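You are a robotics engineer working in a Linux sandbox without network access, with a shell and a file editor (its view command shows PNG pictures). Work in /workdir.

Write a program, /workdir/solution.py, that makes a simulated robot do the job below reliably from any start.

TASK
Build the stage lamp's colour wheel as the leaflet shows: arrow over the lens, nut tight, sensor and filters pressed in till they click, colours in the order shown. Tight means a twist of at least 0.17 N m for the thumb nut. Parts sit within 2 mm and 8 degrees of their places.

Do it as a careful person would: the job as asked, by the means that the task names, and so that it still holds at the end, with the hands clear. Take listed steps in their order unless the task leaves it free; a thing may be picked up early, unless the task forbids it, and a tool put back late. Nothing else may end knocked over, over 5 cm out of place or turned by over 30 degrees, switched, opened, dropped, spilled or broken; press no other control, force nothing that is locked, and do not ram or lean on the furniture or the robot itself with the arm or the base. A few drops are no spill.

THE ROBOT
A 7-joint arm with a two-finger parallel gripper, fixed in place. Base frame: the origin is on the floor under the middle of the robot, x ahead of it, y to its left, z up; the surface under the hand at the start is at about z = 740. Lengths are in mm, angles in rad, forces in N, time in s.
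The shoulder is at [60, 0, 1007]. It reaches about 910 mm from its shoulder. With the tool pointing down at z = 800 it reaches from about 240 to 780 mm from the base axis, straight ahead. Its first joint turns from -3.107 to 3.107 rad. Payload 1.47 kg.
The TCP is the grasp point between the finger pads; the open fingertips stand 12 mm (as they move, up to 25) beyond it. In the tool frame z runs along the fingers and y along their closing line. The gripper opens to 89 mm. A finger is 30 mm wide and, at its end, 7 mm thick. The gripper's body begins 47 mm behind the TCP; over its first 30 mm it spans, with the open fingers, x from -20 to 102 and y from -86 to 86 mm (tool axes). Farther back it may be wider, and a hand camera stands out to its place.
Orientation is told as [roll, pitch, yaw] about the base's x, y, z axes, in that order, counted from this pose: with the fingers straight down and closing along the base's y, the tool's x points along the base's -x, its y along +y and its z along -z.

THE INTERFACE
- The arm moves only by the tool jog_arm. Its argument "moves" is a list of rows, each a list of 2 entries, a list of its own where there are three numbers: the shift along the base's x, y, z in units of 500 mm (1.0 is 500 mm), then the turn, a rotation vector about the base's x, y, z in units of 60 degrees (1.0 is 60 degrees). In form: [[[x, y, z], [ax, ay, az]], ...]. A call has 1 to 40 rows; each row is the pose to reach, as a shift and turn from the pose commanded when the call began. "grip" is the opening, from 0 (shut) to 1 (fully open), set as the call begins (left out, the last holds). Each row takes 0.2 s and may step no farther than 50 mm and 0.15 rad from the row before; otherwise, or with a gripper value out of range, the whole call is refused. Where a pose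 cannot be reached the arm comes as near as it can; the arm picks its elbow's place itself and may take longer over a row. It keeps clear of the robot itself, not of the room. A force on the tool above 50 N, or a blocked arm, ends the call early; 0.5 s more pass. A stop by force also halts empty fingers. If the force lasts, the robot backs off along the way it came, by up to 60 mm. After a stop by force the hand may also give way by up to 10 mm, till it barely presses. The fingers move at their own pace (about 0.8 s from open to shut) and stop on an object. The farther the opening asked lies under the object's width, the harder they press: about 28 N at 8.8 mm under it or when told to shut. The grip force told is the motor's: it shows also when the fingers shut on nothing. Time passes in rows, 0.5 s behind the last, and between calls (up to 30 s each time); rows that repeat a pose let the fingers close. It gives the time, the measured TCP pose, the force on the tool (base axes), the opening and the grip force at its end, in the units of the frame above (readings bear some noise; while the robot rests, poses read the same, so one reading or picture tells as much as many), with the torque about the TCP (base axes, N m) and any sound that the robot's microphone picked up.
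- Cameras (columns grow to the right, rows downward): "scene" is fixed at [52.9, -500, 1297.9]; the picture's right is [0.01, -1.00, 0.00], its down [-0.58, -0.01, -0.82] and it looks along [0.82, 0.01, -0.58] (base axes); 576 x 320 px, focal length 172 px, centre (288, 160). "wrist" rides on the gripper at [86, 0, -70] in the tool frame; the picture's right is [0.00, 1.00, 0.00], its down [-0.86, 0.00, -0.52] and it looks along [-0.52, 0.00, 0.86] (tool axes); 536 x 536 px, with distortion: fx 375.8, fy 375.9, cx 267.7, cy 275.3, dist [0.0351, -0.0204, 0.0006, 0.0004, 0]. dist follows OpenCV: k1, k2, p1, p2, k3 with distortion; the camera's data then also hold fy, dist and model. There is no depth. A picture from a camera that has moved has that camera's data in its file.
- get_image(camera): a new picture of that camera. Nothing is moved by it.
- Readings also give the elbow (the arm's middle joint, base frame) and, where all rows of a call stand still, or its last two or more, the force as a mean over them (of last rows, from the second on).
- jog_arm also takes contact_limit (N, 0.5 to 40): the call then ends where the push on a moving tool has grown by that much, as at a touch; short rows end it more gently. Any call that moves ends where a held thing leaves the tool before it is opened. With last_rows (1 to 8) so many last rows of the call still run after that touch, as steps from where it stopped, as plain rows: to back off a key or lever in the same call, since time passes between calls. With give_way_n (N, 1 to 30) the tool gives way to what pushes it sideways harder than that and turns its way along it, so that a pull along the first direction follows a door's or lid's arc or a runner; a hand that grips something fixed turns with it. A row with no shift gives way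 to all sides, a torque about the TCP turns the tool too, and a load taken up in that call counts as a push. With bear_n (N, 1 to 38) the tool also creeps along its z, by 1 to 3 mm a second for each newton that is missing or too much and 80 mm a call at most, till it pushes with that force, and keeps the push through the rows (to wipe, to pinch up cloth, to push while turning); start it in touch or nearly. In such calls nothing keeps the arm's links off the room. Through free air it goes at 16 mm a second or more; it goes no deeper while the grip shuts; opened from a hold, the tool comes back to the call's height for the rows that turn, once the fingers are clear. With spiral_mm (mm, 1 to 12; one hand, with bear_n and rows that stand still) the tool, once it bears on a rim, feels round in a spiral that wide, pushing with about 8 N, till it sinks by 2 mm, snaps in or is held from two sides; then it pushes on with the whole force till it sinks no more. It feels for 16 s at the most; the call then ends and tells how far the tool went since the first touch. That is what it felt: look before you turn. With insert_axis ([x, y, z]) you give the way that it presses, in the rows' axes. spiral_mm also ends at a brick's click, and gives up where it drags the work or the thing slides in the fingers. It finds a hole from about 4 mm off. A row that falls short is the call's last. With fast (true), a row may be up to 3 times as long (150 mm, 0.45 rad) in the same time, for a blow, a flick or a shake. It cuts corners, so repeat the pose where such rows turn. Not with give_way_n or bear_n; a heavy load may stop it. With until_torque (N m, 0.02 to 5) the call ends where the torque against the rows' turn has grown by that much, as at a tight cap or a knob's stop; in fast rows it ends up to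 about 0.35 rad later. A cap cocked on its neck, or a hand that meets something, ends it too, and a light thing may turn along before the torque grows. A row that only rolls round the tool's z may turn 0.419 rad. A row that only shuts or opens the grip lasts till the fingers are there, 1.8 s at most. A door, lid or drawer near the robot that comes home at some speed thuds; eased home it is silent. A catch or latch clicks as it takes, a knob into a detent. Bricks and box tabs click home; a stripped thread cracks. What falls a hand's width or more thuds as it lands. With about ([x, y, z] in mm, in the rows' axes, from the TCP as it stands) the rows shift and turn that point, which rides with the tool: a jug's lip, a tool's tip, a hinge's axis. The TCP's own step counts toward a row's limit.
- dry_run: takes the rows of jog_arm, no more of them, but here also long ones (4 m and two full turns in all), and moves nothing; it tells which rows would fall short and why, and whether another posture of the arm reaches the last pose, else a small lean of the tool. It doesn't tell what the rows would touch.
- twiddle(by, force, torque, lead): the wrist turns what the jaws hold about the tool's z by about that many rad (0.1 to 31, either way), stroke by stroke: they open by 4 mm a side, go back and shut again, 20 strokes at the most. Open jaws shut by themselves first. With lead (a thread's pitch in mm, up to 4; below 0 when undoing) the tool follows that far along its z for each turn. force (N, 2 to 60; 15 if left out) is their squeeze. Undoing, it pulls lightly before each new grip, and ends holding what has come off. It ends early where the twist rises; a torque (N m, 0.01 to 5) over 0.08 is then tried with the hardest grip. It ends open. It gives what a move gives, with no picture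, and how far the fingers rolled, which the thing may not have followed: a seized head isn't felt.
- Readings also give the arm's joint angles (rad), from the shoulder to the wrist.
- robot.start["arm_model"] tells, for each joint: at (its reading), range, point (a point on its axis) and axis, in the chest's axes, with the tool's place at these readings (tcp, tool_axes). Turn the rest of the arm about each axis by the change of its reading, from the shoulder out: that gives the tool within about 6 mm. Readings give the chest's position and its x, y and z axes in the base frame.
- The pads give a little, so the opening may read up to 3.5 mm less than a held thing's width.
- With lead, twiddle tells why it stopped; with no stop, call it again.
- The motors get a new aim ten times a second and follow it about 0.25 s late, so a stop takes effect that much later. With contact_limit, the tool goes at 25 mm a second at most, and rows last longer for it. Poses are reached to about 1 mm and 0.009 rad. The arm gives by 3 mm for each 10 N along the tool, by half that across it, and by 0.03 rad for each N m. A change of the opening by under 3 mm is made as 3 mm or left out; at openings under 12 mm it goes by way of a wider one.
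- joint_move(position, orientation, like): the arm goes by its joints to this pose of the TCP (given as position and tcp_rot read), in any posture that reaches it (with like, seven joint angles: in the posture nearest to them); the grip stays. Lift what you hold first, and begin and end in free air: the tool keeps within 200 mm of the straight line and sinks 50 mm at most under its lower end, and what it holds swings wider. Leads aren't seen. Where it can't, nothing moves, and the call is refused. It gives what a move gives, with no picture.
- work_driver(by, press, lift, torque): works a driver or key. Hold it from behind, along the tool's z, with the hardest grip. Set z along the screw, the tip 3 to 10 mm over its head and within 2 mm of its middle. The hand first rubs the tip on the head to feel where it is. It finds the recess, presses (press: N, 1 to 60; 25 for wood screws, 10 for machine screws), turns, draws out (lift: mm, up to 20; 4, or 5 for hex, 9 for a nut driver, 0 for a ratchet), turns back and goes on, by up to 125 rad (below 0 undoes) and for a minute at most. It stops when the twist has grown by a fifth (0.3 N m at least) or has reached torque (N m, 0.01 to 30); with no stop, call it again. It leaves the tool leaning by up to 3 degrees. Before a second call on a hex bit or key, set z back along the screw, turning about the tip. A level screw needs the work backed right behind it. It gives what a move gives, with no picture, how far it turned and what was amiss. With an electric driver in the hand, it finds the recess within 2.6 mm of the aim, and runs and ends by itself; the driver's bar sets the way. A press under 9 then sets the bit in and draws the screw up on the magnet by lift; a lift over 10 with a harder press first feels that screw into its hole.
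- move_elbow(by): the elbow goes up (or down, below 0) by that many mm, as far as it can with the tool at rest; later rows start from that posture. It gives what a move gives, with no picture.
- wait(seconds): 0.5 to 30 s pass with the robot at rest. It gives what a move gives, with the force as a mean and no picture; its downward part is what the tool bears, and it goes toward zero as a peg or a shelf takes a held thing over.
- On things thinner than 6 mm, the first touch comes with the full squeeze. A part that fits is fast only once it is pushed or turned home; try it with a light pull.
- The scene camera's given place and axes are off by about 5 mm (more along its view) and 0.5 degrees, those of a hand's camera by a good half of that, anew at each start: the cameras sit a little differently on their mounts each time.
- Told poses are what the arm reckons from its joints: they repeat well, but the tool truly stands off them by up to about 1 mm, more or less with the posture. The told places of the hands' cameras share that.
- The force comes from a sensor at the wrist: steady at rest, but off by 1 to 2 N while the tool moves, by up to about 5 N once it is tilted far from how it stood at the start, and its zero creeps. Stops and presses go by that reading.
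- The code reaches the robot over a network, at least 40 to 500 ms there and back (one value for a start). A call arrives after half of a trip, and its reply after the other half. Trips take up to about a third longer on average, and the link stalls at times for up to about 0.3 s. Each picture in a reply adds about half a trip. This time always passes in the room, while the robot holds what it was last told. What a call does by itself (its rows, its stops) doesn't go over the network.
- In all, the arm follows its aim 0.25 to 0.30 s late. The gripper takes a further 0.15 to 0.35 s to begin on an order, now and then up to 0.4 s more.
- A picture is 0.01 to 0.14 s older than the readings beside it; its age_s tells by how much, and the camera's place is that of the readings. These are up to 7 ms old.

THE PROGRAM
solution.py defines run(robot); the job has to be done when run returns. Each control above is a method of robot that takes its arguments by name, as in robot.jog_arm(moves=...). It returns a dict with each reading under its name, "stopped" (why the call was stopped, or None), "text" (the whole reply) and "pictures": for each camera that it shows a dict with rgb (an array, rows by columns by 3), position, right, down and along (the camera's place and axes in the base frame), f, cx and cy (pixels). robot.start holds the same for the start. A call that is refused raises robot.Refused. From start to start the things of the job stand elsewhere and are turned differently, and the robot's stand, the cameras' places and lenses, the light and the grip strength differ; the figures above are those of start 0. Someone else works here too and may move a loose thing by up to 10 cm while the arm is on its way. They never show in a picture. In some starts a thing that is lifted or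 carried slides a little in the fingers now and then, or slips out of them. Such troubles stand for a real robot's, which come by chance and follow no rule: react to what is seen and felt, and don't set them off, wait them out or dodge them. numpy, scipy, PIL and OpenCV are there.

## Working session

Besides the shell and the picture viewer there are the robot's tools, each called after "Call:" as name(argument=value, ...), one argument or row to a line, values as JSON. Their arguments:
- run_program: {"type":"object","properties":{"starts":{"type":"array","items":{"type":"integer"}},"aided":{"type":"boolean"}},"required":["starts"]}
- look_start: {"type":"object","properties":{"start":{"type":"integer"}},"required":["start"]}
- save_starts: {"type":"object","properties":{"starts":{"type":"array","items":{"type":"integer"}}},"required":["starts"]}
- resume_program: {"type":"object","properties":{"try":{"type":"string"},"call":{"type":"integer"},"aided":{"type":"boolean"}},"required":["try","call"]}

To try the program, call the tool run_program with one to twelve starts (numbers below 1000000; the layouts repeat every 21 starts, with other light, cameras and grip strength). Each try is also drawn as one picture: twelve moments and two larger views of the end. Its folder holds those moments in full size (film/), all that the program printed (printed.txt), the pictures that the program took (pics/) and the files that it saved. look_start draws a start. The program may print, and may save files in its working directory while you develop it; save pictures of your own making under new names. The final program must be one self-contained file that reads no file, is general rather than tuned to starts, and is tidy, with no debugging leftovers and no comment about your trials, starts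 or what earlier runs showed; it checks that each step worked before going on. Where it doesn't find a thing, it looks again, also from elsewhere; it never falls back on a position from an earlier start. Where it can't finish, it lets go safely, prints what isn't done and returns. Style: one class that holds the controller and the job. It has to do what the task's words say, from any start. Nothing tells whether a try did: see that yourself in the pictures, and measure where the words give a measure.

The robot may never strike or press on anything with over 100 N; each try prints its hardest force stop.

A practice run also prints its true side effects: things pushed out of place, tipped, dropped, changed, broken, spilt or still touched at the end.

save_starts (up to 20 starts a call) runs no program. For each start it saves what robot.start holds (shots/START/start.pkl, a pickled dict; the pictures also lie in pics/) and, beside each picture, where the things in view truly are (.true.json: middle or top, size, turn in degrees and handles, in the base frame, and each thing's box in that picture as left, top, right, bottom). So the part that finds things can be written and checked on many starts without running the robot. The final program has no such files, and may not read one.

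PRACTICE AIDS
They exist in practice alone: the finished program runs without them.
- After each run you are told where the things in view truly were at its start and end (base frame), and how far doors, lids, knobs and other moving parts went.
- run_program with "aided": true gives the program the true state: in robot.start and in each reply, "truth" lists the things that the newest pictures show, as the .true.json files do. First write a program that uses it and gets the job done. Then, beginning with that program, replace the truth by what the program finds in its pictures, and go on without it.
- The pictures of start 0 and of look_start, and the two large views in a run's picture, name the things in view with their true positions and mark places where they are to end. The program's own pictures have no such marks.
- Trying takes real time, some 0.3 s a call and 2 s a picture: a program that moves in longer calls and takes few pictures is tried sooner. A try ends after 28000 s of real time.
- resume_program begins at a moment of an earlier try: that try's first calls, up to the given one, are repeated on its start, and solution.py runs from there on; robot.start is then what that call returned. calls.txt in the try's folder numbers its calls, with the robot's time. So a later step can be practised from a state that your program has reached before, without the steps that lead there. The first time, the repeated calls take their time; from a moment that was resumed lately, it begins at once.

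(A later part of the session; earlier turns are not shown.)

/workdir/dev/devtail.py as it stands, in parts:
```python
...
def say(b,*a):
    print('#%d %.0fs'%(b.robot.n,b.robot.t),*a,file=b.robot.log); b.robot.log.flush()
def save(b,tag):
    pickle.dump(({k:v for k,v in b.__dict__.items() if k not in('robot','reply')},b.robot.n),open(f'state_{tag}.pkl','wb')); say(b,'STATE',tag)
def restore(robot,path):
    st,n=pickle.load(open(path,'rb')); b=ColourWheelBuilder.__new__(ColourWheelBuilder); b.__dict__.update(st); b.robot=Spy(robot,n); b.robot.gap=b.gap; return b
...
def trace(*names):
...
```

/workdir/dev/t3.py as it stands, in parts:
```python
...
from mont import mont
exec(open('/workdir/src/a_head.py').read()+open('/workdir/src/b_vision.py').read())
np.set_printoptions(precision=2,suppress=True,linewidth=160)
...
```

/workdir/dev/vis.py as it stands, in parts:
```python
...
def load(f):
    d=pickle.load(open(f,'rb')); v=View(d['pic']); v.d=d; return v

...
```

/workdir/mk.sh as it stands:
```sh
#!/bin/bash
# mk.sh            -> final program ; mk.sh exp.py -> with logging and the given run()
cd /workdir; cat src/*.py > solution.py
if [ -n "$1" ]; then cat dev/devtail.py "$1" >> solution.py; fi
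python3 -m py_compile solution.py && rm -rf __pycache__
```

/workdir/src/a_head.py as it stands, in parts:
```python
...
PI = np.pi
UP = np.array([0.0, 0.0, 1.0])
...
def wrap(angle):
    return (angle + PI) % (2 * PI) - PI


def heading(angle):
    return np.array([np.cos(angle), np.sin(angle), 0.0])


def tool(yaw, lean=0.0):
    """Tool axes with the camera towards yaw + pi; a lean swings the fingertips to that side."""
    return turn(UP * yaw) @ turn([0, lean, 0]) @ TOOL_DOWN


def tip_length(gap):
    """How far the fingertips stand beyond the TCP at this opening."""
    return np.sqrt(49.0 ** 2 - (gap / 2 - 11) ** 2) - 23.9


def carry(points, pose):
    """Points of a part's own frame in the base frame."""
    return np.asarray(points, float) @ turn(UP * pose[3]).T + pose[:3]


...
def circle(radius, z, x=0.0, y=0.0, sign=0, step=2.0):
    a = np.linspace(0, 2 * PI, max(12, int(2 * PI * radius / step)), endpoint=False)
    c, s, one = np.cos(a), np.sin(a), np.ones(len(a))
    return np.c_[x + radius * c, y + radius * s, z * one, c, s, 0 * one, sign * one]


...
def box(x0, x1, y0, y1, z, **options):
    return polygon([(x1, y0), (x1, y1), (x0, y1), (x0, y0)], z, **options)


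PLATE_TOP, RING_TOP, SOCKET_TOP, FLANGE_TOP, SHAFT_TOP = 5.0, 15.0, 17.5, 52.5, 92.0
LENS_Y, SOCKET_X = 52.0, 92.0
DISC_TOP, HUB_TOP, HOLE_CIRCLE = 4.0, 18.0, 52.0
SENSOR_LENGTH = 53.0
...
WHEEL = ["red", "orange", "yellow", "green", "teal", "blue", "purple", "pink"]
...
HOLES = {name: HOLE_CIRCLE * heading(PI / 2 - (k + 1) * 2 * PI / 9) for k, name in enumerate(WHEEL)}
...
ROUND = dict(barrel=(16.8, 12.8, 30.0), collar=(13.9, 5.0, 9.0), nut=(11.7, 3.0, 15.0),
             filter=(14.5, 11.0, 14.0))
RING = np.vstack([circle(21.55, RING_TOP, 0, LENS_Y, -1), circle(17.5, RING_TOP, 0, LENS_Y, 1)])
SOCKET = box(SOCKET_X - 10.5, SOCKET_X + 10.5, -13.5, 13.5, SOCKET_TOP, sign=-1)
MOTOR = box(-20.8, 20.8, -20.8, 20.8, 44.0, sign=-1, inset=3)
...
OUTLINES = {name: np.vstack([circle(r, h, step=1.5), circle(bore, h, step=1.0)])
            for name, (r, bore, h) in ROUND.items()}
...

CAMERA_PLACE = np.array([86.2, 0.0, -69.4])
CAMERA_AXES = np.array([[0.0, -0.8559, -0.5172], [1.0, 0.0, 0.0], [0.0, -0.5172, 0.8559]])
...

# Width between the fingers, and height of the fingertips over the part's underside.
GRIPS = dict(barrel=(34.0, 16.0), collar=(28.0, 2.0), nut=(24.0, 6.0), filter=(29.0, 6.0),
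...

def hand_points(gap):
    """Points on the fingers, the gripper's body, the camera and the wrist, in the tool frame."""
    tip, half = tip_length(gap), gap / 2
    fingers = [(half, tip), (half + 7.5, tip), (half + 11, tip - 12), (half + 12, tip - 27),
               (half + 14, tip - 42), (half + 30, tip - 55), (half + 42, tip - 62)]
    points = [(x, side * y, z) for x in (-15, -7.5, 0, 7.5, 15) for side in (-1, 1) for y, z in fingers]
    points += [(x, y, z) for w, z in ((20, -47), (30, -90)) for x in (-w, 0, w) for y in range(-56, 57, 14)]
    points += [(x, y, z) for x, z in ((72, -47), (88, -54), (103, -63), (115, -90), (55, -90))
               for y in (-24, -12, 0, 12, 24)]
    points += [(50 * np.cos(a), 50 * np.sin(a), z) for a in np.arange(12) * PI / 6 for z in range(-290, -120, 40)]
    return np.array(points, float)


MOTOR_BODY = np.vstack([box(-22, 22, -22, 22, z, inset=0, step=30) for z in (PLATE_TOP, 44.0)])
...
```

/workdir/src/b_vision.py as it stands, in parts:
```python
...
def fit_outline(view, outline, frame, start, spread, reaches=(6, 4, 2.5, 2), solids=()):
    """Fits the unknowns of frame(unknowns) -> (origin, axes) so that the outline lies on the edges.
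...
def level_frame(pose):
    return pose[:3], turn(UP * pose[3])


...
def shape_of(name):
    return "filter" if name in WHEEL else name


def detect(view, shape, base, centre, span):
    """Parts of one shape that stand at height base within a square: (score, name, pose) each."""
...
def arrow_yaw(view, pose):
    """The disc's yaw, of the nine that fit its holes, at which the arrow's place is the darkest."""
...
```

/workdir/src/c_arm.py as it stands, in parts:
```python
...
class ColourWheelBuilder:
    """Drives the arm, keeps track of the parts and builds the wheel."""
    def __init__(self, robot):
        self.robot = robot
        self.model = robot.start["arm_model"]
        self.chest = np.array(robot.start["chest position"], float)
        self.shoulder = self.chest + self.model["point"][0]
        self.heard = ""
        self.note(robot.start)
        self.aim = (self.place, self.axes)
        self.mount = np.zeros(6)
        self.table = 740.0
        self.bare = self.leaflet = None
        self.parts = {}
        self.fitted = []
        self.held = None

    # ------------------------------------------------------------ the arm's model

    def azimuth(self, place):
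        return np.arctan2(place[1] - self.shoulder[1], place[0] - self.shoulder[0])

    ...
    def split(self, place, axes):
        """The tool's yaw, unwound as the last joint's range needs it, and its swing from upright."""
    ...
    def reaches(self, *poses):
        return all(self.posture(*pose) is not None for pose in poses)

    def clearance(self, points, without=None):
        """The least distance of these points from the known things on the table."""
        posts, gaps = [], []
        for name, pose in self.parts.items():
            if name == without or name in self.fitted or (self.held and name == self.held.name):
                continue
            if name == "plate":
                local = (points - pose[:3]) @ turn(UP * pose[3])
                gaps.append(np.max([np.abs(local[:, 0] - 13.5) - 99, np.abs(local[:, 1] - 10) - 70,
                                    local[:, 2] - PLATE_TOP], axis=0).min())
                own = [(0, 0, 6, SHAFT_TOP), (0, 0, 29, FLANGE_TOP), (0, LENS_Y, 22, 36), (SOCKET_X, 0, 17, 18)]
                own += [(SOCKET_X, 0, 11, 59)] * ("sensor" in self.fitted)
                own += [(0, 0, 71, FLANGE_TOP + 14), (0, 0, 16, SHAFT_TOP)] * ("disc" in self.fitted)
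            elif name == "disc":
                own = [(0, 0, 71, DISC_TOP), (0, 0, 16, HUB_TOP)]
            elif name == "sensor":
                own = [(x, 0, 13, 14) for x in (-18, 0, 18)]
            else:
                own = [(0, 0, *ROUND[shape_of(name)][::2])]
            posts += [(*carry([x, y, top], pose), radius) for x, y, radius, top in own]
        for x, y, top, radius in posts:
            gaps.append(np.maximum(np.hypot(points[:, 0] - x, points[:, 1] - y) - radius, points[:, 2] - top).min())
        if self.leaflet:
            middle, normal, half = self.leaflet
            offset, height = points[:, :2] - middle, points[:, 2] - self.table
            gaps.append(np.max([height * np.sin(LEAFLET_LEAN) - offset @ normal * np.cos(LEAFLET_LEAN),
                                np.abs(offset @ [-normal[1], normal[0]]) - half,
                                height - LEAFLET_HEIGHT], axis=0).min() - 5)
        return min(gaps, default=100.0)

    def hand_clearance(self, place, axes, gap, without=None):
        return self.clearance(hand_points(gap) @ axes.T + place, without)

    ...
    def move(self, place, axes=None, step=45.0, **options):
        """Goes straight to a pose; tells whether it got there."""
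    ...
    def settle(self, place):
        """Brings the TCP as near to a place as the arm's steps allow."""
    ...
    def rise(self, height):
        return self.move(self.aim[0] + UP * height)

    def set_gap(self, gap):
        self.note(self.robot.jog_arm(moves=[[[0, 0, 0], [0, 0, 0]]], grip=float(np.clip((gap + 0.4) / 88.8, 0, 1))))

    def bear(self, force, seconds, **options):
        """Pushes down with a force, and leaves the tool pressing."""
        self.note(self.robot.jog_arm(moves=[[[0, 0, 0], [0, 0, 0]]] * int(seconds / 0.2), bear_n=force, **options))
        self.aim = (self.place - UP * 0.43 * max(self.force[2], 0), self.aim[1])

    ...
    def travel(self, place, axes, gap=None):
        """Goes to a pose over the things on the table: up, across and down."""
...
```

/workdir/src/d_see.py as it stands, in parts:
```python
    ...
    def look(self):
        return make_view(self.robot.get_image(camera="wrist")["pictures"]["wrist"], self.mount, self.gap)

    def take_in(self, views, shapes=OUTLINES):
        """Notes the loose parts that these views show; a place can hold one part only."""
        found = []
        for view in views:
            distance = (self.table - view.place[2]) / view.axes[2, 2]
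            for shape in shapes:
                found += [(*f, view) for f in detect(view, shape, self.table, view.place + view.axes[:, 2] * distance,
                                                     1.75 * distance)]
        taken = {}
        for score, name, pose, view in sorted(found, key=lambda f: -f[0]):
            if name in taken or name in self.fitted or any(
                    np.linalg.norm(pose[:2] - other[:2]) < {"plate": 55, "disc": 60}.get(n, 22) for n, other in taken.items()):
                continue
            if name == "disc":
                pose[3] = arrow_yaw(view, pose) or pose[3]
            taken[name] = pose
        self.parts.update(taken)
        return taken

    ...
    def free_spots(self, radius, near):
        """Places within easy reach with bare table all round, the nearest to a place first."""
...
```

```bash
cd /workdir && cat runs/009_start2/log.txt; cat runs/009_start2/printed.txt
```

```text
#1 3s joint  p[503.0, -272.1, 1075.0] r[0.0, 0.6, 2.588] F[-0.1, -0.1, -0.6] gap 88.8/0.0 q[-0.5 -0.3 -0.1  2.3 -0.   0.6  0. ]   
#2 image
#3 5s jog_a6 {'grip': 1.0} p[578.9, -36.4, 1075.3] r[0.003, 0.6, 3.077] F[0.5, 0.0, -0.5] gap 88.8/0.0 q[-0.3 -0.3  0.2  2.3  0.1  0.6 -0.1]   
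#4 image
#5 7s jog_a6 {'grip': 1.0} p[537.0, 208.0, 1075.1] r[0.002, 0.601, -2.73] F[0.5, 0.5, -0.5] gap 88.8/0.0 q[ 0.  -0.3  0.4  2.3  0.2  0.6 -0.1]   
#6 image
#7 9s jog_a6 {'grip': 1.0} p[386.7, 404.0, 1074.7] r[0.0, 0.6, -2.251] F[0.5, 0.1, -0.1] gap 88.8/0.2 q[ 0.3 -0.3  0.6  2.2  0.3  0.6 -0.2]   
#8 image
#8 9s > take_in
#8 9s < take_in ['barrel', 'pink', 'orange', 'yellow', 'green', 'red', 'blue', 'teal', 'purple', 'collar', 'nut', 'sensor', 'disc', 'plate']
#8 9s > feel_table
#9 23s jog_a9 {'grip': 0.34} p[470.7, 159.8, 784.4] r[-0.002, 0.0, -2.763] F[-0.5, -0.2, -0.4] gap 30.4/0.0 q[ 0.1  0.2  0.3  2.4 -0.1  0.6  0.1]   
#10 26s jog_a18 {'contact_limit': 2} p[470.2, 159.9, 764.5] r[0.0, 0.0, -2.763] F[-0.2, 0.2, 0.6] gap 30.4/0.0 q[ 0.1  0.3  0.3  2.4 -0.2  0.5  0.1] stopped in row 13: the force on the tool changed by as much as was asked; the commanded pose now lies on the row's line, as far al {'stopped in row 13': "the force on the tool changed by as much as was asked; the commanded pose now lies on the row's line, as far along as the tool got"} 
#11 27s jog_a1  p[469.6, 160.6, 789.5] r[0.0, 0.0, -2.763] F[-0.1, 0.3, 0.0] gap 30.4/0.2 q[ 0.1  0.2  0.3  2.4 -0.1  0.6  0.1]   
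#11 27s < feel_table None
#12 28s jog_a1 {'grip': 1.0} p[469.9, 160.3, 789.2] r[0.0, 0.0, -2.763] F[0.0, 0.3, -0.1] gap 88.8/0.0 q[ 0.1  0.2  0.3  2.4 -0.1  0.6  0.1]   
#12 28s > calibrate
#13 29s jog_a2  p[469.5, 160.1, 849.4] r[0.0, 0.002, -2.763] F[-0.1, 0.3, -0.1] gap 88.8/0.0 q[ 0.   0.1  0.3  2.3 -0.   0.7  0. ]   
#14 33s jog_a15  p[563.9, 41.1, 889.4] r[0.0, 0.002, -0.792] F[-0.2, 0.4, 0.0] gap 88.8/0.2 q[-0.2  0.2  0.3  2.  -0.1  0.9 -2.2]   
#15 image
#16 36s jog_a11  p[591.2, 27.7, 939.9] r[-0.002, -0.002, -2.245] F[-0.3, 0.3, -0.1] gap 88.8/0.1 q[-0.1  0.2  0.2  1.8 -0.   1.1 -0.8]   
#17 image
#18 39s jog_a12  p[558.7, 46.2, 874.2] r[-0.001, -0.002, 2.539] F[-0.1, 0.4, 0.1] gap 88.8/0.1 q[ 0.   0.2  0.   2.1 -0.   0.9  0.7]   
#19 image
#20 42s jog_a11  p[625.7, 79.0, 924.3] r[-0.002, -0.003, 1.084] F[-0.2, 0.5, 0.0] gap 88.8/0.1 q[ 0.2  0.4 -0.1  1.7  0.   1.1  2.2]   
#21 image
#21 42s < calibrate True
#21 42s > take_in
#21 42s < take_in ['barrel', 'pink', 'yellow', 'orange', 'red', 'teal', 'blue', 'green', 'purple', 'collar', 'nut', 'disc', 'sensor', 'plate']
#21 42s 739.5803318323444 [-2.58 -1.77 10.38  0.56 -1.28  7.06] (array([774.5,  76. ]), array([1., 0.]), np.float64(214.0))
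#21 42s barrel [408.34  80.16 739.58   0.  ] [1.34 0.16] 
#21 42s pink [511.34 238.16 739.58   0.  ] [1.34 0.16] 
#21 42s orange [520.34 377.16 739.58   0.  ] [ 0.34 -1.84] 
#21 42s yellow [ 526.87 -147.83  739.58    0.  ] [0.87 0.17] 
#21 42s green [508.34 321.16 739.58   0.  ] [ 1.34 -0.84] 
#21 42s red [ 689.87 -219.83  739.58    0.  ] [-0.13 -0.83] 
#21 42s blue [699.87 -18.83 739.58   0.  ] [-0.13 -1.83] 
#21 42s teal [467.4  494.62 739.58   0.  ] [ 0.4  -0.38] 
#21 42s purple [722.34 185.16 739.58   0.  ] [ 0.34 -0.84] 
#21 42s collar [ 563.39 -276.77  739.58    0.  ] [-0.61 -1.77] 
#21 42s nut [520.4  458.62 739.58   0.  ] [-0.6  -1.38] 
#21 42s sensor [678.37 -94.83 739.58   1.57] [-0.63 -0.83] -2.0000000000000027
#21 42s disc [679.34 338.16 739.58   4.68] [-0.66 -1.84] -1.9999999999999774
#21 42s plate [574.73  97.92 739.58   4.61] [ 0.44 -0.77] -0.015142459252326433
#21 42s STATE prep
```

```bash
cd /workdir && python3 - <<'E'
import json,numpy as np
for s in range(20):
    T=json.load(open(f'shots/{s}/pics/000_scene.true.json'))
    T=T if isinstance(T,list) else T.get('things',T)
    d={t['name']:t for t in T}
    def rr(n):
        c=d[n]['centre']; return f"r{np.hypot(c[0]-60,c[1]):.0f} az{np.degrees(np.arctan2(c[1],c[0]-60)):.0f} y{d[n]['yaw']:.0f}" if n in d else '-'
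    print(s,len(d),'plate',rr('motor plate'),'| sensor',rr('wheel sensor'),'| disc',rr('wheel disc'),'| far',sum(np.hypot(t['centre'][0]-60,t['centre'][1])>705 for n,t in d.items() if n!='leaflet'))
print(d['wheel sensor'], d['motor plate'])
E
```

```text
0 13 plate r570 az19 y-179 | sensor r415 az6 y113 | disc r855 az37 y-4 | far 3
1 9 plate r572 az1 y-80 | sensor r757 az-17 y-64 | disc r848 az26 y114 | far 3
2 14 plate r530 az9 y-96 | sensor r626 az-9 y92 | disc r707 az29 y-90 | far 1
3 14 plate r345 az11 y-53 | sensor r587 az-11 y37 | disc r746 az45 y-84 | far 2
4 14 plate r445 az25 y64 | sensor r508 az-11 y4 | disc r814 az35 y-45 | far 4
5 13 plate r402 az27 y-95 | sensor r608 az25 y-148 | disc r815 az45 y-97 | far 3
6 14 plate r551 az18 y84 | sensor r315 az6 y162 | disc r656 az37 y-172 | far 1
7 14 plate r520 az21 y-90 | sensor r628 az-8 y-41 | disc r852 az34 y168 | far 1
8 13 plate r535 az32 y-167 | sensor r362 az7 y90 | disc r788 az32 y-92 | far 2
9 14 plate r353 az1 y87 | sensor r540 az-19 y95 | disc r759 az33 y81 | far 2
10 12 plate r516 az23 y162 | sensor r536 az-10 y-32 | disc r647 az50 y89 | far 1
11 14 plate r500 az9 y7 | sensor r645 az-12 y124 | disc r717 az34 y53 | far 6
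12 14 plate r460 az19 y-165 | sensor r467 az-1 y-165 | disc r802 az33 y-82 | far 1
13 12 plate r462 az25 y-1 | sensor r568 az-2 y151 | disc r850 az37 y-98 | far 1
14 14 plate r372 az20 y-154 | sensor r679 az-13 y93 | disc r808 az35 y-91 | far 1
15 10 plate r540 az26 y-90 | sensor r602 az3 y-100 | disc r866 az40 y-84 | far 1
16 14 plate r573 az21 y-94 | sensor r519 az8 y-172 | disc r838 az35 y75 | far 3
17 14 plate r485 az10 y23 | sensor r622 az34 y131 | disc r744 az29 y-80 | far 4
18 14 plate r567 az19 y-90 | sensor r349 az16 y87 | disc r726 az44 y-22 | far 2
19 14 plate r593 az-0 y18 | sensor r604 az-29 y-175 | disc r734 az36 y-12 | far 3
{'name': 'wheel sensor', 'centre': [589.0, -292.0, 747.0], 'size': [14.0, 20.0, 54.0], 'yaw': -175.0, 'tilt': 92, 'foot_top_z': [739.0, 755.0], 'box': [171, 105, 185, 110]} {'name': 'motor plate', 'centre': [653.0, -5.0, 786.0], 'size': [197.0, 140.0, 92.0], 'yaw': 18.0, 'tilt': 0, 'foot_top_z': [740.0, 832.0], 'box': [115, 129, 176, 172]}
```

```bash
cd /workdir && cat dev/mont.py; ls runs/007_start2 | head -40; ls start0/pics
```

```text
import cv2,numpy as np,sys
def mont(files,out,cols=3,scale=1.0,flip=False):
    ims=[cv2.imread(f) if isinstance(f,str) else f for f in files]
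    h=max(i.shape[0] for i in ims);w=max(i.shape[1] for i in ims)
    ims=[cv2.copyMakeBorder(i,0,h-i.shape[0],0,w-i.shape[1],0) for i in ims]
    while len(ims)%cols: ims.append(np.zeros_like(ims[0]))
    m=np.vstack([np.hstack(ims[r:r+cols]) for r in range(0,len(ims),cols)])
    if scale!=1: m=cv2.resize(m,None,fx=scale,fy=scale,interpolation=cv2.INTER_AREA if scale<1 else cv2.INTER_CUBIC)
    cv2.imwrite(out,m)
if __name__=='__main__':
    mont(sys.argv[3:],'/workdir/tmp/a.png',int(sys.argv[1]),float(sys.argv[2]))
calls.txt
clamp_collar.pkl
clamp_collar.png
film
film.png
lens_barrel.pkl
lens_barrel.png
p0.pkl
p0.png
p1.pkl
p1.png
p2.pkl
p2.png
p3.pkl
p3.png
pics
pink_filter.pkl
pink_filter.png
printed.txt
red_filter.pkl
red_filter.png
s0.pkl
s0.png
s1.pkl
s1.png
s2.pkl
s2.png
s3.pkl
s3.png
solution.py
teal_filter.pkl
teal_filter.png
thumb_nut.pkl
thumb_nut.png
truth.pkl
wheel_disc.pkl
wheel_disc.png
wheel_sensor.pkl
wheel_sensor.png
000_scene.json
000_scene.png
000_wrist.json
000_wrist.png
```

```bash
cd /workdir && python3 - <<'E'
p='src/a_head.py'; s=open(p).read()
a=s.index("# Width between the fingers, and height"); b=s.index("def hand_points")
s=s[:a]+'''# Height of the fingertips over a round part's underside when it is gripped.
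GRIP_HEIGHTS = dict(barrel=16.0, collar=2.0, nut=6.0, filter=6.0, disc=DISC_TOP + 2.5)
LEANS = (0.0, 0.3, 0.5, 0.7, 0.85, 1.0)


def make_grip(point, width, yaw, lean=0.0):
    """A grip in a part's frame: where the fingertips go, what they span, and how the tool stands."""
    return SimpleNamespace(point=np.array(point, float), width=width, yaw=yaw, lean=lean, opening=width + 16)


def grip_pose(pose, grip):
    """The tool's place and axes for a grip on a part at this pose."""
    axes = tool(pose[3] + grip.yaw, grip.lean)
    behind = min(15.0, 2.5 / max(np.tan(grip.lean), 0.01))
    corner = carry(grip.point, pose) + heading(pose[3] + grip.yaw) * behind
    return corner - axes @ [-15, 0, tip_length(grip.width)], axes


def grips_on(shape, leans):
    """All the grips that suit a shape."""
    if shape == "sensor":
        return [make_grip((x, 0, 2.0), width, yaw + side, lean) for lean in leans for side in (0, PI)
                for x, width, yaw in ((11, 18.0, 0), (0, SENSOR_LENGTH, PI / 2))]
    if shape == "upright":
        return [make_grip((0, 0, 32), width, yaw + side) for side in (0, PI) for width, yaw in ((18.0, 0), (12.0, PI / 2))]
    width, height = 2 * ROUND[shape][0] if shape in ROUND else 32.0, GRIP_HEIGHTS[shape]
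    lowest = DISC_TOP + 1.5 if shape == "disc" else 1.5
    return [make_grip((0, 0, max(height - 2.5, lowest) if lean else height), width, yaw, lean)
            for lean in leans for yaw in np.radians(np.arange(0, 360, 10))]


'''+s[b:]
s=s.replace('''CAMERA_PLACE =''','''OUTLINES["upright"] = np.vstack([box(-6, 6, -9, 9, SENSOR_LENGTH, step=1), box(-7, 7, -9.9, 9.9, 20.0)])

# Points that enclose each part.
HULLS = {name: np.vstack([circle(r, z, step=8) for z in (0, h)])[:, :3] for name, (r, _, h) in ROUND.items()}
HULLS["disc"] = np.vstack([circle(r, z, step=10) for r, z in ((71, 0), (50, 0), (30, 0), (16, HUB_TOP))])[:, :3]
HULLS["sensor"] = np.vstack([box(-27, 27, -10, 10, z, step=8, inset=0) for z in (0, 14)])[:, :3]
HULLS["upright"] = np.vstack([box(-7, 7, -10, 10, z, step=8, inset=0) for z in (0, 27, 54)])[:, :3]

CAMERA_PLACE =''',1)
open(p,'w').write(s)

p='src/d_see.py'; s=open(p).read()
s=s.replace("shapes=OUTLINES):",'shapes=("plate", "disc", "sensor", *ROUND)):')
open(p,'w').write(s)
p='src/c_arm.py'; s=open(p).read()
s=s.replace("        self.held = None\n","        self.held = None\n        self.upright = False\n",1)
s=s.replace('''            elif name == "sensor":
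                own = [(x, 0, 13, 14) for x in (-18, 0, 18)]''','''            elif name == "sensor":
                own = [(0, 0, 12, SENSOR_LENGTH)] if self.upright else [(x, 0, 13, 14) for x in (-18, 0, 18)]''')
open(p,'w').write(s)
E
cat > src/e_hand.py <<'E'

    # ------------------------------------------------------------ taking and setting down

    def shape(self, name):
        return "upright" if name == "sensor" and self.upright else shape_of(name)

    def twist(self, place, axes):
        """How far the last joint has to stand from the middle of its range."""
        return abs(self.split(place, axes)[0] - self.azimuth(place) - PI)

    def choose_grip(self, name, grips, suits=None):
        """The roomiest, most upright grip that the arm can reach, or None."""
        pose, rated = self.parts[name], []
        for grip in grips:
            place, axes = grip_pose(pose, grip)
            twist = self.twist(place, axes)
            if twist > (0.9 if grip.lean else 2.5):
                continue
            for spare in (8.0, 4.0):
                room = self.hand_clearance(place, axes, grip.width + 2 * spare, without=name)
                merit = min(room, 6) + 0.4 * spare - twist * (0.7 + 6 * grip.lean) - 8 * bool(grip.lean) - 5 * grip.lean
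                if room > 0.5:
                    rated.append((merit, grip.width + 2 * spare, grip, place, axes))
        for _, opening, grip, place, axes in sorted(rated, key=lambda r: -r[0]):
            if self.reaches((place, axes), (hover(place, axes), axes)) and (suits is None or suits(grip)):
                grip.opening = opening
                return grip
        return None

    def locate(self, name, view, span=260):
        """Measures a loose part's pose in a close view; tells whether the part was seen."""
        shape, pose = self.shape(name), self.parts[name]
        if shape != "upright":
            hits = [hit for hit in detect(view, shape, self.table, pose, span) if hit[1] == name]
            if not hits:
                return False
            pose = max(hits, key=lambda hit: hit[0])[2]
        if shape == "disc":
            pose[3] = arrow_yaw(view, pose) or pose[3]
        pose, share, _ = fit_outline(view, OUTLINES[shape], level_frame, pose, [5, 5, 1e-3, 1e-3 if shape in ROUND else 0.2])
        self.debug("locate", name, pose, share)
        if share > 0.4:
            self.parts[name] = pose
        return share > 0.4

    def pick(self, name, grips, suits=None):
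        """Takes a part by one of these grips. Gives the grip, or None where none of them can be used."""
        for _ in range(6):
            grip = self.choose_grip(name, grips, suits)
            if grip is None:
                return None
            expected = self.parts[name]
            place, axes = grip_pose(expected, grip)
            self.travel(hover(place, axes), axes, gap=grip.opening)
            if not self.locate(name, self.look()):
                raise Mishap(f"the {name} is not where it was")
            pose = self.parts[name]
            if np.linalg.norm(pose[:2] - expected[:2]) > 6 or (
                    self.shape(name) not in ROUND and abs(wrap(pose[3] - expected[3])) > 0.2):
                continue
            if self.shape(name) in ROUND:
                pose[3] = expected[3]
            place, axes = grip_pose(pose, grip)
            above = place + UP * (HULLS[self.shape(name)][:, 2].max() - grip.point[2] + 6)
            self.move(above, axes)
            self.settle(above)
            if not self.move(place, step=4, contact_limit=5):
                self.rise(30)
                raise Mishap(f"something is in the way at the {name}")
            self.set_gap(grip.width - 10)
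            if abs(self.gap - grip.width + 1) > 3.5:
                self.set_gap(grip.opening)
                self.rise(30)
                raise Mishap(f"the fingers missed the {name}")
            origin, own_axes = level_frame(pose)
            origin = (origin - self.place) @ self.axes * [1, 0, 1]
            self.held = SimpleNamespace(name=name, origin=origin, axes=self.axes.T @ own_axes, grip=grip,
                                        hull=HULLS[self.shape(name)], gap=self.gap)
            self.debug("held", origin)
            self.rise(20)
            return grip
        raise Mishap(f"the {name} does not stay in one place")

    def tool_for(self, pose):
        """The tool's place and axes that bring the held part to a pose."""
        origin, own_axes = level_frame(pose)
        axes = own_axes @ self.held.axes.T
        return origin - axes @ self.held.origin, axes

    def release(self, spare=8.0):
        self.held = None
        self.set_gap(self.gap + 2 * spare)

    def set_down(self, pose):
        """Lowers the held part onto the table and lets go."""
        name, (place, axes) = self.held.name, self.tool_for(pose)
        self.travel(place + UP * 20, axes)
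        self.move(place - UP * 6, step=2, contact_limit=3)
        self.debug("set down", self.place - place)
        self.parts[name] = np.array(pose, float)
        self.release()
        self.move(hover(self.aim[0], axes))

    def room_for(self, name, pose, grips):
        """Whether these grips could all be used on a part at this pose."""
        poses = [grip_pose(pose, grip) for grip in grips]
        return all(self.hand_clearance(place, axes, grip.width + 20, without=name) > 12
                   for grip, (place, axes) in zip(grips, poses)) and self.reaches(
                       *poses, *[(hover(*p), p[1]) for p in poses])

    def bring_near(self, name):
        """Moves a part to a free place where it can be taken from straight above."""
        grip = self.pick(name, grips_on(self.shape(name), LEANS))
        if grip is None:
            raise Mishap(f"the {name} cannot be reached")
        for spot in self.free_spots(np.abs(self.held.hull[:, :2]).max() + 25, self.parts[name]):
            pose = np.r_[spot, self.azimuth(spot) + PI - grip.yaw]
            if self.room_for(name, pose, [grip]):
                return self.set_down(pose)
        raise Mishap(f"there is no room for the {name}")
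E
cat > src/f_job.py <<'E'

    # ------------------------------------------------------------ the job

    def seat(self, name):
        """The pose in which a part is home."""
        plate = self.parts["plate"]
        if name in WHEEL:
            return np.r_[carry(HOLES[name], self.parts["disc"]), 0.0]
        point = dict(barrel=(0, LENS_Y, PLATE_TOP), sensor=(SOCKET_X, 0, PLATE_TOP), disc=(0, 0, FLANGE_TOP),
                     collar=(0, 0, FLANGE_TOP + HUB_TOP), nut=(0, 0, FLANGE_TOP + HUB_TOP + 9))[name]
        return np.r_[carry(point, plate), plate[3]]

    def final_yaw(self, name, grip):
        """The tool's yaw at the seat, or None where the wrist cannot turn that far."""
        seat = self.seat(name)
        middle = self.azimuth(seat) + PI
        if name in ("sensor", "disc"):
            yaws = [seat[3] + grip.yaw]
        elif name in WHEEL:
            outward = seat[:2] - self.parts["disc"][:2]
            yaws = np.arctan2(outward[1], outward[0]) + np.array([-PI / 2, PI / 2])
        elif name == "barrel":
            yaws = seat[3] + np.array([-PI / 2, PI / 2])
        else:
            yaws = [middle]
        yaw = min(yaws, key=lambda y: abs(wrap(y - middle)))
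        return yaw if abs(wrap(yaw - middle)) < 2.3 else None

    def fetch(self, name):
        """Gets a part into the hand, held from straight above."""
        for _ in range(3):
            if name == "sensor" and not self.upright:
                self.stand_sensor()
            grip = self.pick(name, grips_on(self.shape(name), [0.0]), lambda g: self.final_yaw(name, g) is not None)
            if grip:
                return grip
            self.bring_near(name)
        raise Mishap(f"the {name} cannot be taken from above")

    def stand_sensor(self):
        """Lays the sensor in line with the arm, tips it up and stands it on its plug."""
        low, high = make_grip((10, 0, 1.5), 18.0, 0.0, 0.96), make_grip((0, 0, 17.0), 18.0, PI, 0.96 - 1.6)
        raise Mishap("todo")

    def track_base(self, view):
        """Measures the plate, or the disc once it is mounted."""
        if "disc" in self.fitted:
            pose, share, _ = fit_outline(view, OUTLINES["disc"], level_frame, self.parts["disc"], [5, 5, 1e-3, 0.2])
            self.parts["disc"] = pose
        else:
            pose, share, _ = fit_outline(view, np.vstack([RING, SOCKET, MOTOR]), level_frame, self.parts["plate"],
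                                         [5, 5, 1e-3, 0.2], solids=[MOTOR_BODY])
            self.parts["plate"] = pose
        self.debug("base", pose, share)

    def insert(self, name):
        grip = self.held.grip
        yaw = self.final_yaw(name, grip)
        entry = dict(barrel=RING_TOP, sensor=SOCKET_TOP, disc=SHAFT_TOP, collar=SHAFT_TOP, nut=SHAFT_TOP).get(
            name, FLANGE_TOP + DISC_TOP) + self.table

        def goal():
            seat = self.seat(name)
            return self.tool_for(np.r_[seat[:3], yaw - grip.yaw if name not in ("disc", "sensor") else seat[3]])

        place, axes = goal()
        depth = entry - self.seat(name)[2]
        self.travel(place + UP * (depth + 45) - axes[:, 0] * 35, axes)
        view = self.look()
        self.debug("view", self.held.origin, self.held.axes)
        if name != "disc":
            self.track_base(view)
        place, axes = goal()
        self.move(place + UP * (depth + 45), axes)
        self.move(place + UP * (depth + 4))
        self.settle(place + UP * (depth + 4))
        self.move(place - UP * 3, step=1.5, contact_limit=5)
        self.debug("touch", self.place - place)
        self.look()
        return place
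E
cat >> src/a_head.py <<'E'


class Mishap(Exception):
    """A step did not go as planned."""


def hover(place, axes):
    """From where the camera sees what the fingers are to take at a place."""
    return place + UP * 25 - axes[:, 2] * 45
E
cat >> dev/devtail.py <<'E'
ColourWheelBuilder.debug=lambda self,*a: say(self,*a)
E
cat > dev/e2.py <<'E'
trace('pick','insert','bring_near')
def run(robot):
    b=restore(robot,'/workdir/runs/009_start2/state_prep.pkl'); b.upright=False
    b.fetch('barrel'); place=b.insert('barrel')
    b.bear(15,1); say(b,b.place-place)
    b.release(); b.rise(60); b.look(); b.fitted.append('barrel')
    b.fetch('disc'); place=b.insert('disc')
    b.bear(10,1); say(b,b.place-place)
    b.release(); b.rise(70); b.look(); b.fitted.append('disc'); b.parts['disc']=b.seat('disc'); save(b,'disc')
    b.fetch('collar'); place=b.insert('collar')
    b.bear(10,1); say(b,b.place-place)
    b.release(); b.rise(60); b.look(); b.fitted.append('collar')
    b.fetch('nut'); place=b.insert('nut'); save(b,'nut')
E
./mk.sh dev/e2.py; tail -3 runs/009_start2/calls.txt
```

```text
19 39.0 s get_image
20 41.8 s jog_arm
21 41.9 s get_image
```

Call:
resume_program(
  try="009_start2",
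  call=21,
  aided=true,
)

```text
start 2: the program ran to its end; ended at 130 s after 68 calls; force stops 0; side effects: cw nut is still touched; picture: runs/010_start2/film.png
truly, at the start (base frame, mm): motor plate middle [583.0, 84.0, 786.0], turned -96.0 degrees; lens barrel middle [407.0, 80.0, 755.0], turned 65.0 degrees; wheel disc middle [680.0, 340.0, 749.0], turned -90.0 degrees; clamp collar middle [564.0, -275.0, 744.0], turned -106.0 degrees; wheel sensor middle [679.0, -94.0, 747.0], turned 92.0 degrees; thumb nut middle [521.0, 460.0, 747.0], turned 98.0 degrees; red filter middle [690.0, -219.0, 747.0], turned 84.0 degrees; orange filter middle [520.0, 379.0, 747.0], turned -58.0 degrees; yellow filter middle [526.0, -148.0, 747.0], turned -27.0 degrees; green filter middle [507.0, 322.0, 747.0], turned -10.0 degrees; teal filter middle [467.0, 495.0, 747.0], turned -96.0 degrees; blue filter middle [700.0, -17.0, 747.0], turned 162.0 degrees; purple filter middle [722.0, 186.0, 747.0], turned -158.0 degrees; pink filter middle [510.0, 238.0, 747.0], turned -6.0 degrees
truly, at the end (base frame, mm): motor plate middle [583.0, 84.0, 786.0], turned -96.0 degrees; lens barrel middle [626.0, 93.0, 770.0], turned 89.0 degrees; wheel disc middle [574.0, 99.0, 804.0], turned -96.0 degrees; clamp collar middle [575.0, 99.0, 817.0], turned -65.0 degrees; thumb nut middle [574.0, 99.0, 835.0], turned 69.0 degrees; orange filter middle [520.0, 379.0, 747.0], turned -58.0 degrees; green filter middle [507.0, 322.0, 747.0], turned -10.0 degrees; teal filter middle [467.0, 495.0, 747.0], turned -96.0 degrees; blue filter middle [700.0, -17.0, 747.0], turned 162.0 degrees; purple filter middle [722.0, 186.0, 747.0], turned -158.0 degrees;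 pink filter middle [510.0, 238.0, 747.0], turned -6.0 degrees; leaflet middle [863.0, 72.0, 873.0], turned -90.0 degrees
```

```bash
cd /workdir && cat runs/010_start2/log.txt | cut -c1-260; ls runs/010_start2/pics
```

```text
#21 0s > pick barrel
#22 46s jog_a17 {'grip': 0.56} p[408.8, 80.2, 850.4] r[-0.005, 0.002, -2.965] F[-0.1, 0.6, 0.1] gap 50.0/0.0 q[ 0.2 -0.2  0.   2.6  0.   0.7  0. ]   
#23 image
#23 46s locate barrel [408.89  79.29 739.58   0.  ] 0.94
#24 47s jog_a2  p[409.0, 79.1, 800.3] r[-0.005, 0.0, -2.969] F[-0.2, 0.4, 0.2] gap 50.0/0.0 q[ 0.2 -0.   0.   2.6  0.   0.5  0. ]   
#25 49s jog_a5 {'contact_limit': 5} p[409.0, 79.3, 779.9] r[-0.005, 0.0, -2.969] F[-0.1, 0.2, 0.4] gap 50.0/0.0 q[0.2 0.  0.  2.7 0.  0.5 0. ]   
#26 50s jog_a1 {'grip': 0.27} p[408.9, 79.2, 779.9] r[-0.005, 0.0, -2.96] F[-0.2, 0.2, 0.4] gap 33.6/24.8 q[0.2 0.  0.  2.7 0.  0.5 0. ]   
#26 50s held [ 0.01  0.   40.32]
#27 51s jog_a1  p[409.2, 79.0, 801.0] r[-0.005, 0.002, -2.96] F[0.0, 0.6, 0.4] gap 33.6/25.2 q[ 0.2 -0.   0.   2.6  0.   0.5  0. ]   
#27 51s < pick ..
#27 51s > insert barrel
#28 52s jog_a3  p[408.5, 78.7, 896.9] r[-0.005, 0.002, -2.96] F[-0.1, 0.3, 0.1] gap 33.6/24.5 q[ 0.2 -0.3  0.   2.6  0.   0.9  0. ]   
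#29 54s jog_a5  p[592.4, 96.0, 896.2] r[-0.005, -0.002, 3.049] F[0.3, 0.2, -0.3] gap 33.6/24.6 q[ 0.2  0.3 -0.   1.9  0.   1.   0.3]   
#30 55s jog_a2  p[589.6, 97.3, 845.2] r[-0.007, -0.011, 3.051] F[-9.9, 0.4, 13.0] gap 32.8/23.6 q[ 0.2  0.4 -0.   1.9  0.   0.9  0.3]   
#31 image
#31 55s view [ 0.01  0.   40.32] [[ 0.98  0.18  0.  ]
 [ 0.18 -0.98 -0.  ]
 [-0.    0.   -1.  ]]
#31 55s base [574.72  98.17 739.58   4.61] 0.8178137651821862
#32 56s jog_a1  p[628.5, 91.1, 833.8] r[-0.005, 0.0, 3.049] F[0.0, 0.3, -0.5] gap 32.8/23.3 q[ 0.2  0.5 -0.   1.8  0.   0.9  0.2]   
#33 57s jog_a1  p[626.0, 92.4, 799.5] r[-0.005, 0.0, 3.049] F[0.1, 0.3, -0.2] gap 32.8/23.2 q[ 0.2  0.5 -0.   1.8  0.   0.8  0.2]   
#34 59s jog_a12 {'contact_limit': 5} p[628.4, 92.4, 793.7] r[-0.007, 0.003, 3.049] F[2.1, 0.6, 1.0] gap 32.8/22.7 q[ 0.2  0.6 -0.   1.8  0.   0.8  0.2] stopped in row 9: the force on the tool changed by as much as was asked; the commanded pose now lies on the 
#34 59s touch [ 2.  -0.1  8.8]
#35 image
#35 59s < insert [626.4  92.5 784.9]
#36 61s jog_a5 {'bear_n': 15} p[630.6, 92.5, 791.5] r[-0.009, 0.008, 3.047] F[2.0, 0.0, 13.7] gap 32.8/22.3 q[ 0.2  0.6 -0.   1.8  0.   0.8  0.2]   
#36 61s [4.2 0.  6.6]
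#37 63s jog_a1 {'grip': 0.55} p[630.1, 92.6, 791.6] r[-0.009, 0.007, 3.047] F[0.1, 0.4, 0.3] gap 49.1/0.1 q[ 0.2  0.6 -0.   1.8  0.   0.8  0.2]   
#38 64s jog_a2  p[625.9, 92.6, 840.8] r[-0.007, -0.002, 3.047] F[0.1, 0.4, -0.2] gap 49.1/0.0 q[ 0.2  0.5 -0.   1.8  0.   0.9  0.2]   
#39 image
#39 64s > pick disc
#40 67s jog_a6 {'grip': 0.55} p[680.3, 337.3, 842.4] r[-0.002, -0.002, -2.651] F[0.1, 0.6, 0.2] gap 49.1/0.0 q[ 0.4  1.   0.1  0.8 -0.1  1.3  0.1]   
#41 image
#41 67s locate disc [681.31 339.62 739.58   4.71] 0.5697115384615384
#42 69s jog_a2  p[682.3, 339.2, 787.3] r[-0.001, -0.002, -2.618] F[-0.1, 0.4, 0.3] gap 49.1/0.0 q[ 0.4  1.1  0.1  0.8 -0.1  1.2  0. ]   
#43 70s jog_a1  p[681.3, 340.0, 788.5] r[0.0, 0.0, -2.618] F[-0.1, 0.3, 0.3] gap 49.1/0.0 q[ 0.4  1.1  0.1  0.8 -0.1  1.2  0. ]   
#44 71s jog_a5 {'contact_limit': 5} p[681.0, 340.0, 770.7] r[0.0, -0.002, -2.618] F[-0.1, 0.3, 0.1] gap 49.1/0.1 q[ 0.4  1.1  0.1  0.8 -0.1  1.2  0. ]   
#45 72s jog_a1 {'grip': 0.25} p[681.1, 340.1, 770.8] r[0.0, -0.002, -2.618] F[0.3, 0.0, 0.2] gap 32.1/25.6 q[ 0.4  1.1  0.1  0.8 -0.1  1.2  0. ]   
#45 72s held [ 0.01  0.   31.22]
#46 73s jog_a1  p[679.4, 339.2, 787.7] r[-0.002, -0.007, -2.618] F[-0.5, 0.1, -2.8] gap 32.1/25.6 q[ 0.4  1.1  0.1  0.8 -0.1  1.2  0. ]   
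#46 73s < pick ..
#46 73s > insert disc
#47 74s jog_a2  p[680.8, 339.8, 838.9] r[-0.002, -0.002, -2.618] F[-0.2, 0.3, -1.3] gap 32.1/25.0 q[ 0.4  1.1  0.1  0.8 -0.1  1.3  0. ]   
#48 76s jog_a7  p[541.9, 83.9, 907.8] r[-0.002, 0.002, -2.716] F[-0.1, 0.1, -1.2] gap 32.1/25.2 q[ 0.1  0.1  0.1  2.1 -0.   0.9 -0.2]   
#49 image
#49 76s view [ 0.01  0.   31.22] [[-0.5   0.86 -0.  ]
 [ 0.86  0.5  -0.  ]
 [ 0.   -0.   -1.  ]]
#50 77s jog_a1  p[575.3, 98.4, 908.6] r[-0.002, 0.002, -2.716] F[0.2, 0.3, -1.1] gap 32.1/25.4 q[ 0.1  0.2  0.1  1.9 -0.   1.  -0.2]   
#51 78s jog_a1  p[575.1, 98.3, 867.8] r[-0.002, 0.0, -2.716] F[-0.9, -0.4, -1.2] gap 32.1/25.0 q[ 0.1  0.3  0.1  2.  -0.   0.9 -0.2]   
#52 83s jog_a20 {'contact_limit': 5} p[575.4, 98.2, 836.5] r[-0.002, -0.004, -2.716] F[0.0, 0.4, -1.2] gap 32.1/25.4 q[ 0.1  0.3  0.1  2.  -0.   0.8 -0.2]   
#53 86s jog_a11 {'contact_limit': 5} p[575.4, 98.6, 826.1] r[-0.002, -0.002, -2.716] F[-0.7, 0.2, 0.5] gap 32.1/25.2 q[ 0.1  0.4  0.1  2.  -0.   0.8 -0.2] stopped in row 11: the force on the tool changed by as much as was asked; the commanded pose now lies on 
#53 86s touch [0.63 0.41 2.8 ]
#54 image
#54 86s < insert [574.77  98.19 823.3 ]
#55 87s jog_a5 {'bear_n': 10} p[575.9, 98.7, 826.0] r[-0.002, 0.0, -2.716] F[-2.6, -0.3, 8.3] gap 32.1/25.8 q[ 0.1  0.4  0.1  2.  -0.   0.8 -0.2]   
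#55 87s [1.13 0.51 2.7 ]
#56 89s jog_a1 {'grip': 0.55} p[575.8, 98.8, 826.0] r[0.0, 0.0, -2.716] F[-0.1, 0.3, 0.1] gap 48.0/0.1 q[ 0.1  0.4  0.1  2.  -0.   0.8 -0.2]   
#57 90s jog_a2  p[574.9, 98.5, 890.2] r[0.0, 0.002, -2.716] F[0.0, 0.1, 0.4] gap 48.4/0.0 q[ 0.1  0.3  0.1  1.9 -0.   0.9 -0.2]   
#58 image
#58 90s STATE disc
#58 90s > pick collar
#59 93s jog_a9 {'grip': 0.5} p[563.0, -276.5, 836.7] r[-0.002, -0.003, 2.623] F[0.1, 0.5, 0.5] gap 44.4/0.0 q[-0.3  0.5 -0.2  1.8  0.1  0.9 -0.1]   
#60 image
#60 93s locate collar [ 564.76 -277.09  739.58    0.  ] 0.6966292134831461
#61 94s jog_a2  p[563.9, -277.6, 780.0] r[0.002, -0.002, 2.623] F[0.0, 0.2, 0.4] gap 44.4/0.1 q[-0.3  0.6 -0.2  1.8  0.2  0.8 -0.1]   
#62 95s jog_a1  p[564.5, -276.6, 779.3] r[0.002, -0.002, 2.623] F[0.1, 0.3, 0.1] gap 44.4/0.1 q[-0.3  0.6 -0.2  1.8  0.2  0.8 -0.1]   
#63 96s jog_a4 {'contact_limit': 5} p[564.4, -276.8, 766.2] r[0.002, -0.002, 2.623] F[-0.2, 0.3, 0.5] gap 44.0/0.0 q[-0.3  0.6 -0.2  1.8  0.2  0.7 -0.1]   
#64 97s jog_a1 {'grip': 0.2} p[564.3, -276.8, 766.3] r[0.002, -0.002, 2.623] F[-0.1, 0.2, 0.3] gap 27.2/23.1 q[-0.3  0.6 -0.2  1.8  0.2  0.7 -0.1]   
#64 97s held [ 0.59 -0.   26.72]
#65 98s jog_a1  p[564.9, -276.8, 787.2] r[0.002, -0.002, 2.623] F[0.2, 0.2, 0.0] gap 27.2/22.7 q[-0.3  0.6 -0.2  1.8  0.2  0.8 -0.1]   
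#65 98s < pick ..
#65 98s > insert collar
#66 102s jog_a9  p[539.8, 90.7, 902.8] r[-0.002, -0.005, -2.943] F[0.1, 0.3, 0.1] gap 27.2/23.1 q[ 0.1  0.1  0.1  2.1 -0.   0.9 -0. ]   
#67 image
#67 102s view [ 0.59 -0.   26.72] [[ 0.87 -0.5  -0.  ]
 [-0.5  -0.87  0.  ]
 [-0.   -0.   -1.  ]]
#67 102s base [574.81  97.51 792.08   4.61] 0.6059850374064838
#68 103s jog_a1  p[574.2, 98.0, 903.7] r[-0.002, -0.003, -2.943] F[0.1, 0.2, 0.0] gap 27.2/23.2 q[ 0.1  0.2  0.1  1.9 -0.   1.   0. ]   
#69 104s jog_a1  p[573.4, 98.0, 861.9] r[-0.002, -0.003, -2.943] F[0.1, 0.5, 0.1] gap 27.2/23.0 q[ 0.1  0.3  0.1  2.  -0.   0.9  0. ]   
#70 105s jog_a1  p[574.5, 98.1, 862.1] r[-0.002, -0.005, -2.943] F[0.2, 0.3, 0.1] gap 27.2/22.8 q[ 0.1  0.3  0.1  2.  -0.   0.9  0. ]   
#71 109s jog_a19 {'contact_limit': 5} p[574.9, 98.6, 839.4] r[-0.002, -0.005, -2.943] F[-0.3, 0.4, 0.9] gap 27.2/22.9 q[ 0.1  0.3  0.1  2.  -0.   0.8  0. ] stopped in row 18: the force on the tool changed by as much as was asked; the commanded pose now lies on
#71 109s touch [0.73 0.48 2.6 ]
#72 image
#72 109s < insert [574.17  98.12 836.8 ]
#73 111s jog_a5 {'bear_n': 10} p[576.1, 98.6, 839.5] r[0.0, 0.002, -2.944] F[-3.4, -0.7, 10.2] gap 27.2/22.9 q[ 0.1  0.3  0.1  2.  -0.   0.8  0. ]   
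#73 111s [1.93 0.48 2.7 ]
#74 113s jog_a1 {'grip': 0.49} p[576.0, 98.6, 839.4] r[0.0, 0.002, -2.944] F[0.0, 0.1, 0.2] gap 43.5/0.0 q[ 0.1  0.3  0.1  2.  -0.   0.8  0. ]   
#75 114s jog_a2  p[574.2, 98.2, 893.5] r[0.0, 0.002, -2.944] F[0.1, 0.3, 0.1] gap 43.5/0.0 q[ 0.1  0.3  0.1  1.9 -0.   0.9  0. ]   
#76 image
#76 114s > pick nut
#77 117s jog_a9 {'grip': 0.45} p[521.8, 457.2, 842.0] r[-0.002, -0.003, -2.442] F[0.0, 0.3, 0.5] gap 39.6/0.0 q[ 0.6  0.8  0.3  1.3 -0.2  1.1  0.2]   
#78 image
#78 117s locate nut [521.66 459.72 739.58   0.  ] 0.6119402985074627
#79 119s jog_a2  p[520.7, 460.8, 784.2] r[-0.002, -0.003, -2.442] F[0.1, 0.2, 0.4] gap 39.6/0.1 q[ 0.6  0.8  0.2  1.3 -0.2  1.   0.2]   
#80 120s jog_a1  p[521.8, 459.8, 786.2] r[-0.002, -0.003, -2.442] F[-0.3, 0.2, 0.1] gap 39.6/0.1 q[ 0.6  0.8  0.2  1.3 -0.2  1.   0.2]   
#81 121s jog_a4 {'contact_limit': 5} p[521.8, 459.1, 771.5] r[-0.002, -0.005, -2.442] F[-0.1, 0.1, 0.4] gap 39.6/0.2 q[ 0.6  0.9  0.2  1.4 -0.2  1.   0.2]   
#82 123s jog_a1 {'grip': 0.16} p[521.8, 459.2, 771.6] r[-0.002, -0.005, -2.442] F[-0.1, 0.2, 0.3] gap 23.9/26.9 q[ 0.6  0.9  0.2  1.4 -0.2  1.   0.2]   
#82 123s held [ 0.39 -0.   32.02]
#83 124s jog_a1  p[521.7, 459.9, 791.5] r[-0.002, 0.0, -2.442] F[-0.1, 0.2, 0.0] gap 23.9/27.2 q[ 0.6  0.8  0.2  1.4 -0.2  1.   0.2]   
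#83 124s < pick ..
#83 124s > insert nut
#84 126s jog_a9  p[539.9, 90.7, 909.7] r[-0.007, -0.007, -2.948] F[0.2, 0.5, -0.1] gap 23.9/27.0 q[ 0.1  0.1  0.1  2.1 -0.   1.  -0. ]   
#85 image
#85 126s view [ 0.39 -0.   32.02] [[ 0.77  0.64 -0.  ]
 [ 0.64 -0.77 -0.  ]
 [-0.01 -0.   -1.  ]]
#85 126s base [574.93  97.59 792.08   4.62] 0.5802469135802469
#86 127s jog_a1  p[574.8, 98.0, 908.4] r[-0.009, -0.009, -2.948] F[-0.2, 0.0, -0.4] gap 23.9/26.6 q[ 0.1  0.2  0.1  1.9 -0.   1.   0. ]   
#87 128s jog_a1  p[574.4, 97.6, 867.2] r[-0.007, -0.009, -2.946] F[0.0, 0.3, -0.4] gap 23.9/27.0 q[ 0.1  0.3  0.1  2.  -0.   0.9  0. ]   
#88 130s jog_a13 {'contact_limit': 5} p[575.2, 98.5, 859.7] r[-0.009, -0.007, -2.946] F[0.0, 0.4, 0.6] gap 23.9/26.7 q[ 0.1  0.3  0.1  2.  -0.   0.9  0. ] stopped in row 7: the force on the tool changed by as much as was asked; the commanded pose now lies on t
#88 130s touch [0.69 0.44 8.6 ]
#89 image
#89 130s < insert [574.51  98.06 851.1 ]
#89 130s STATE nut
027_wrist.json
027_wrist.png
029_wrist.json
029_wrist.png
039_wrist.json
039_wrist.png
044_wrist.json
044_wrist.png
048_wrist.json
048_wrist.png
051_wrist.json
051_wrist.png
060_wrist.json
060_wrist.png
067_wrist.json
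067_wrist.png
071_wrist.json
071_wrist.png
074_wrist.json
074_wrist.png
082_wrist.json
082_wrist.png
088_wrist.json
088_wrist.png
093_wrist.json
093_wrist.png
096_wrist.json
096_wrist.png
104_wrist.json
104_wrist.png
108_wrist.json
108_wrist.png
```

```bash
cd /workdir && P=runs/010_start2/pics; python3 dev/mont.py 3 0.8 $P/039_wrist.png $P/044_wrist.png $P/048_wrist.png $P/060_wrist.png $P/067_wrist.png $P/071_wrist.png $P/082_wrist.png $P/096_wrist.png $P/104_wrist.png
```

```text
(no output)
```

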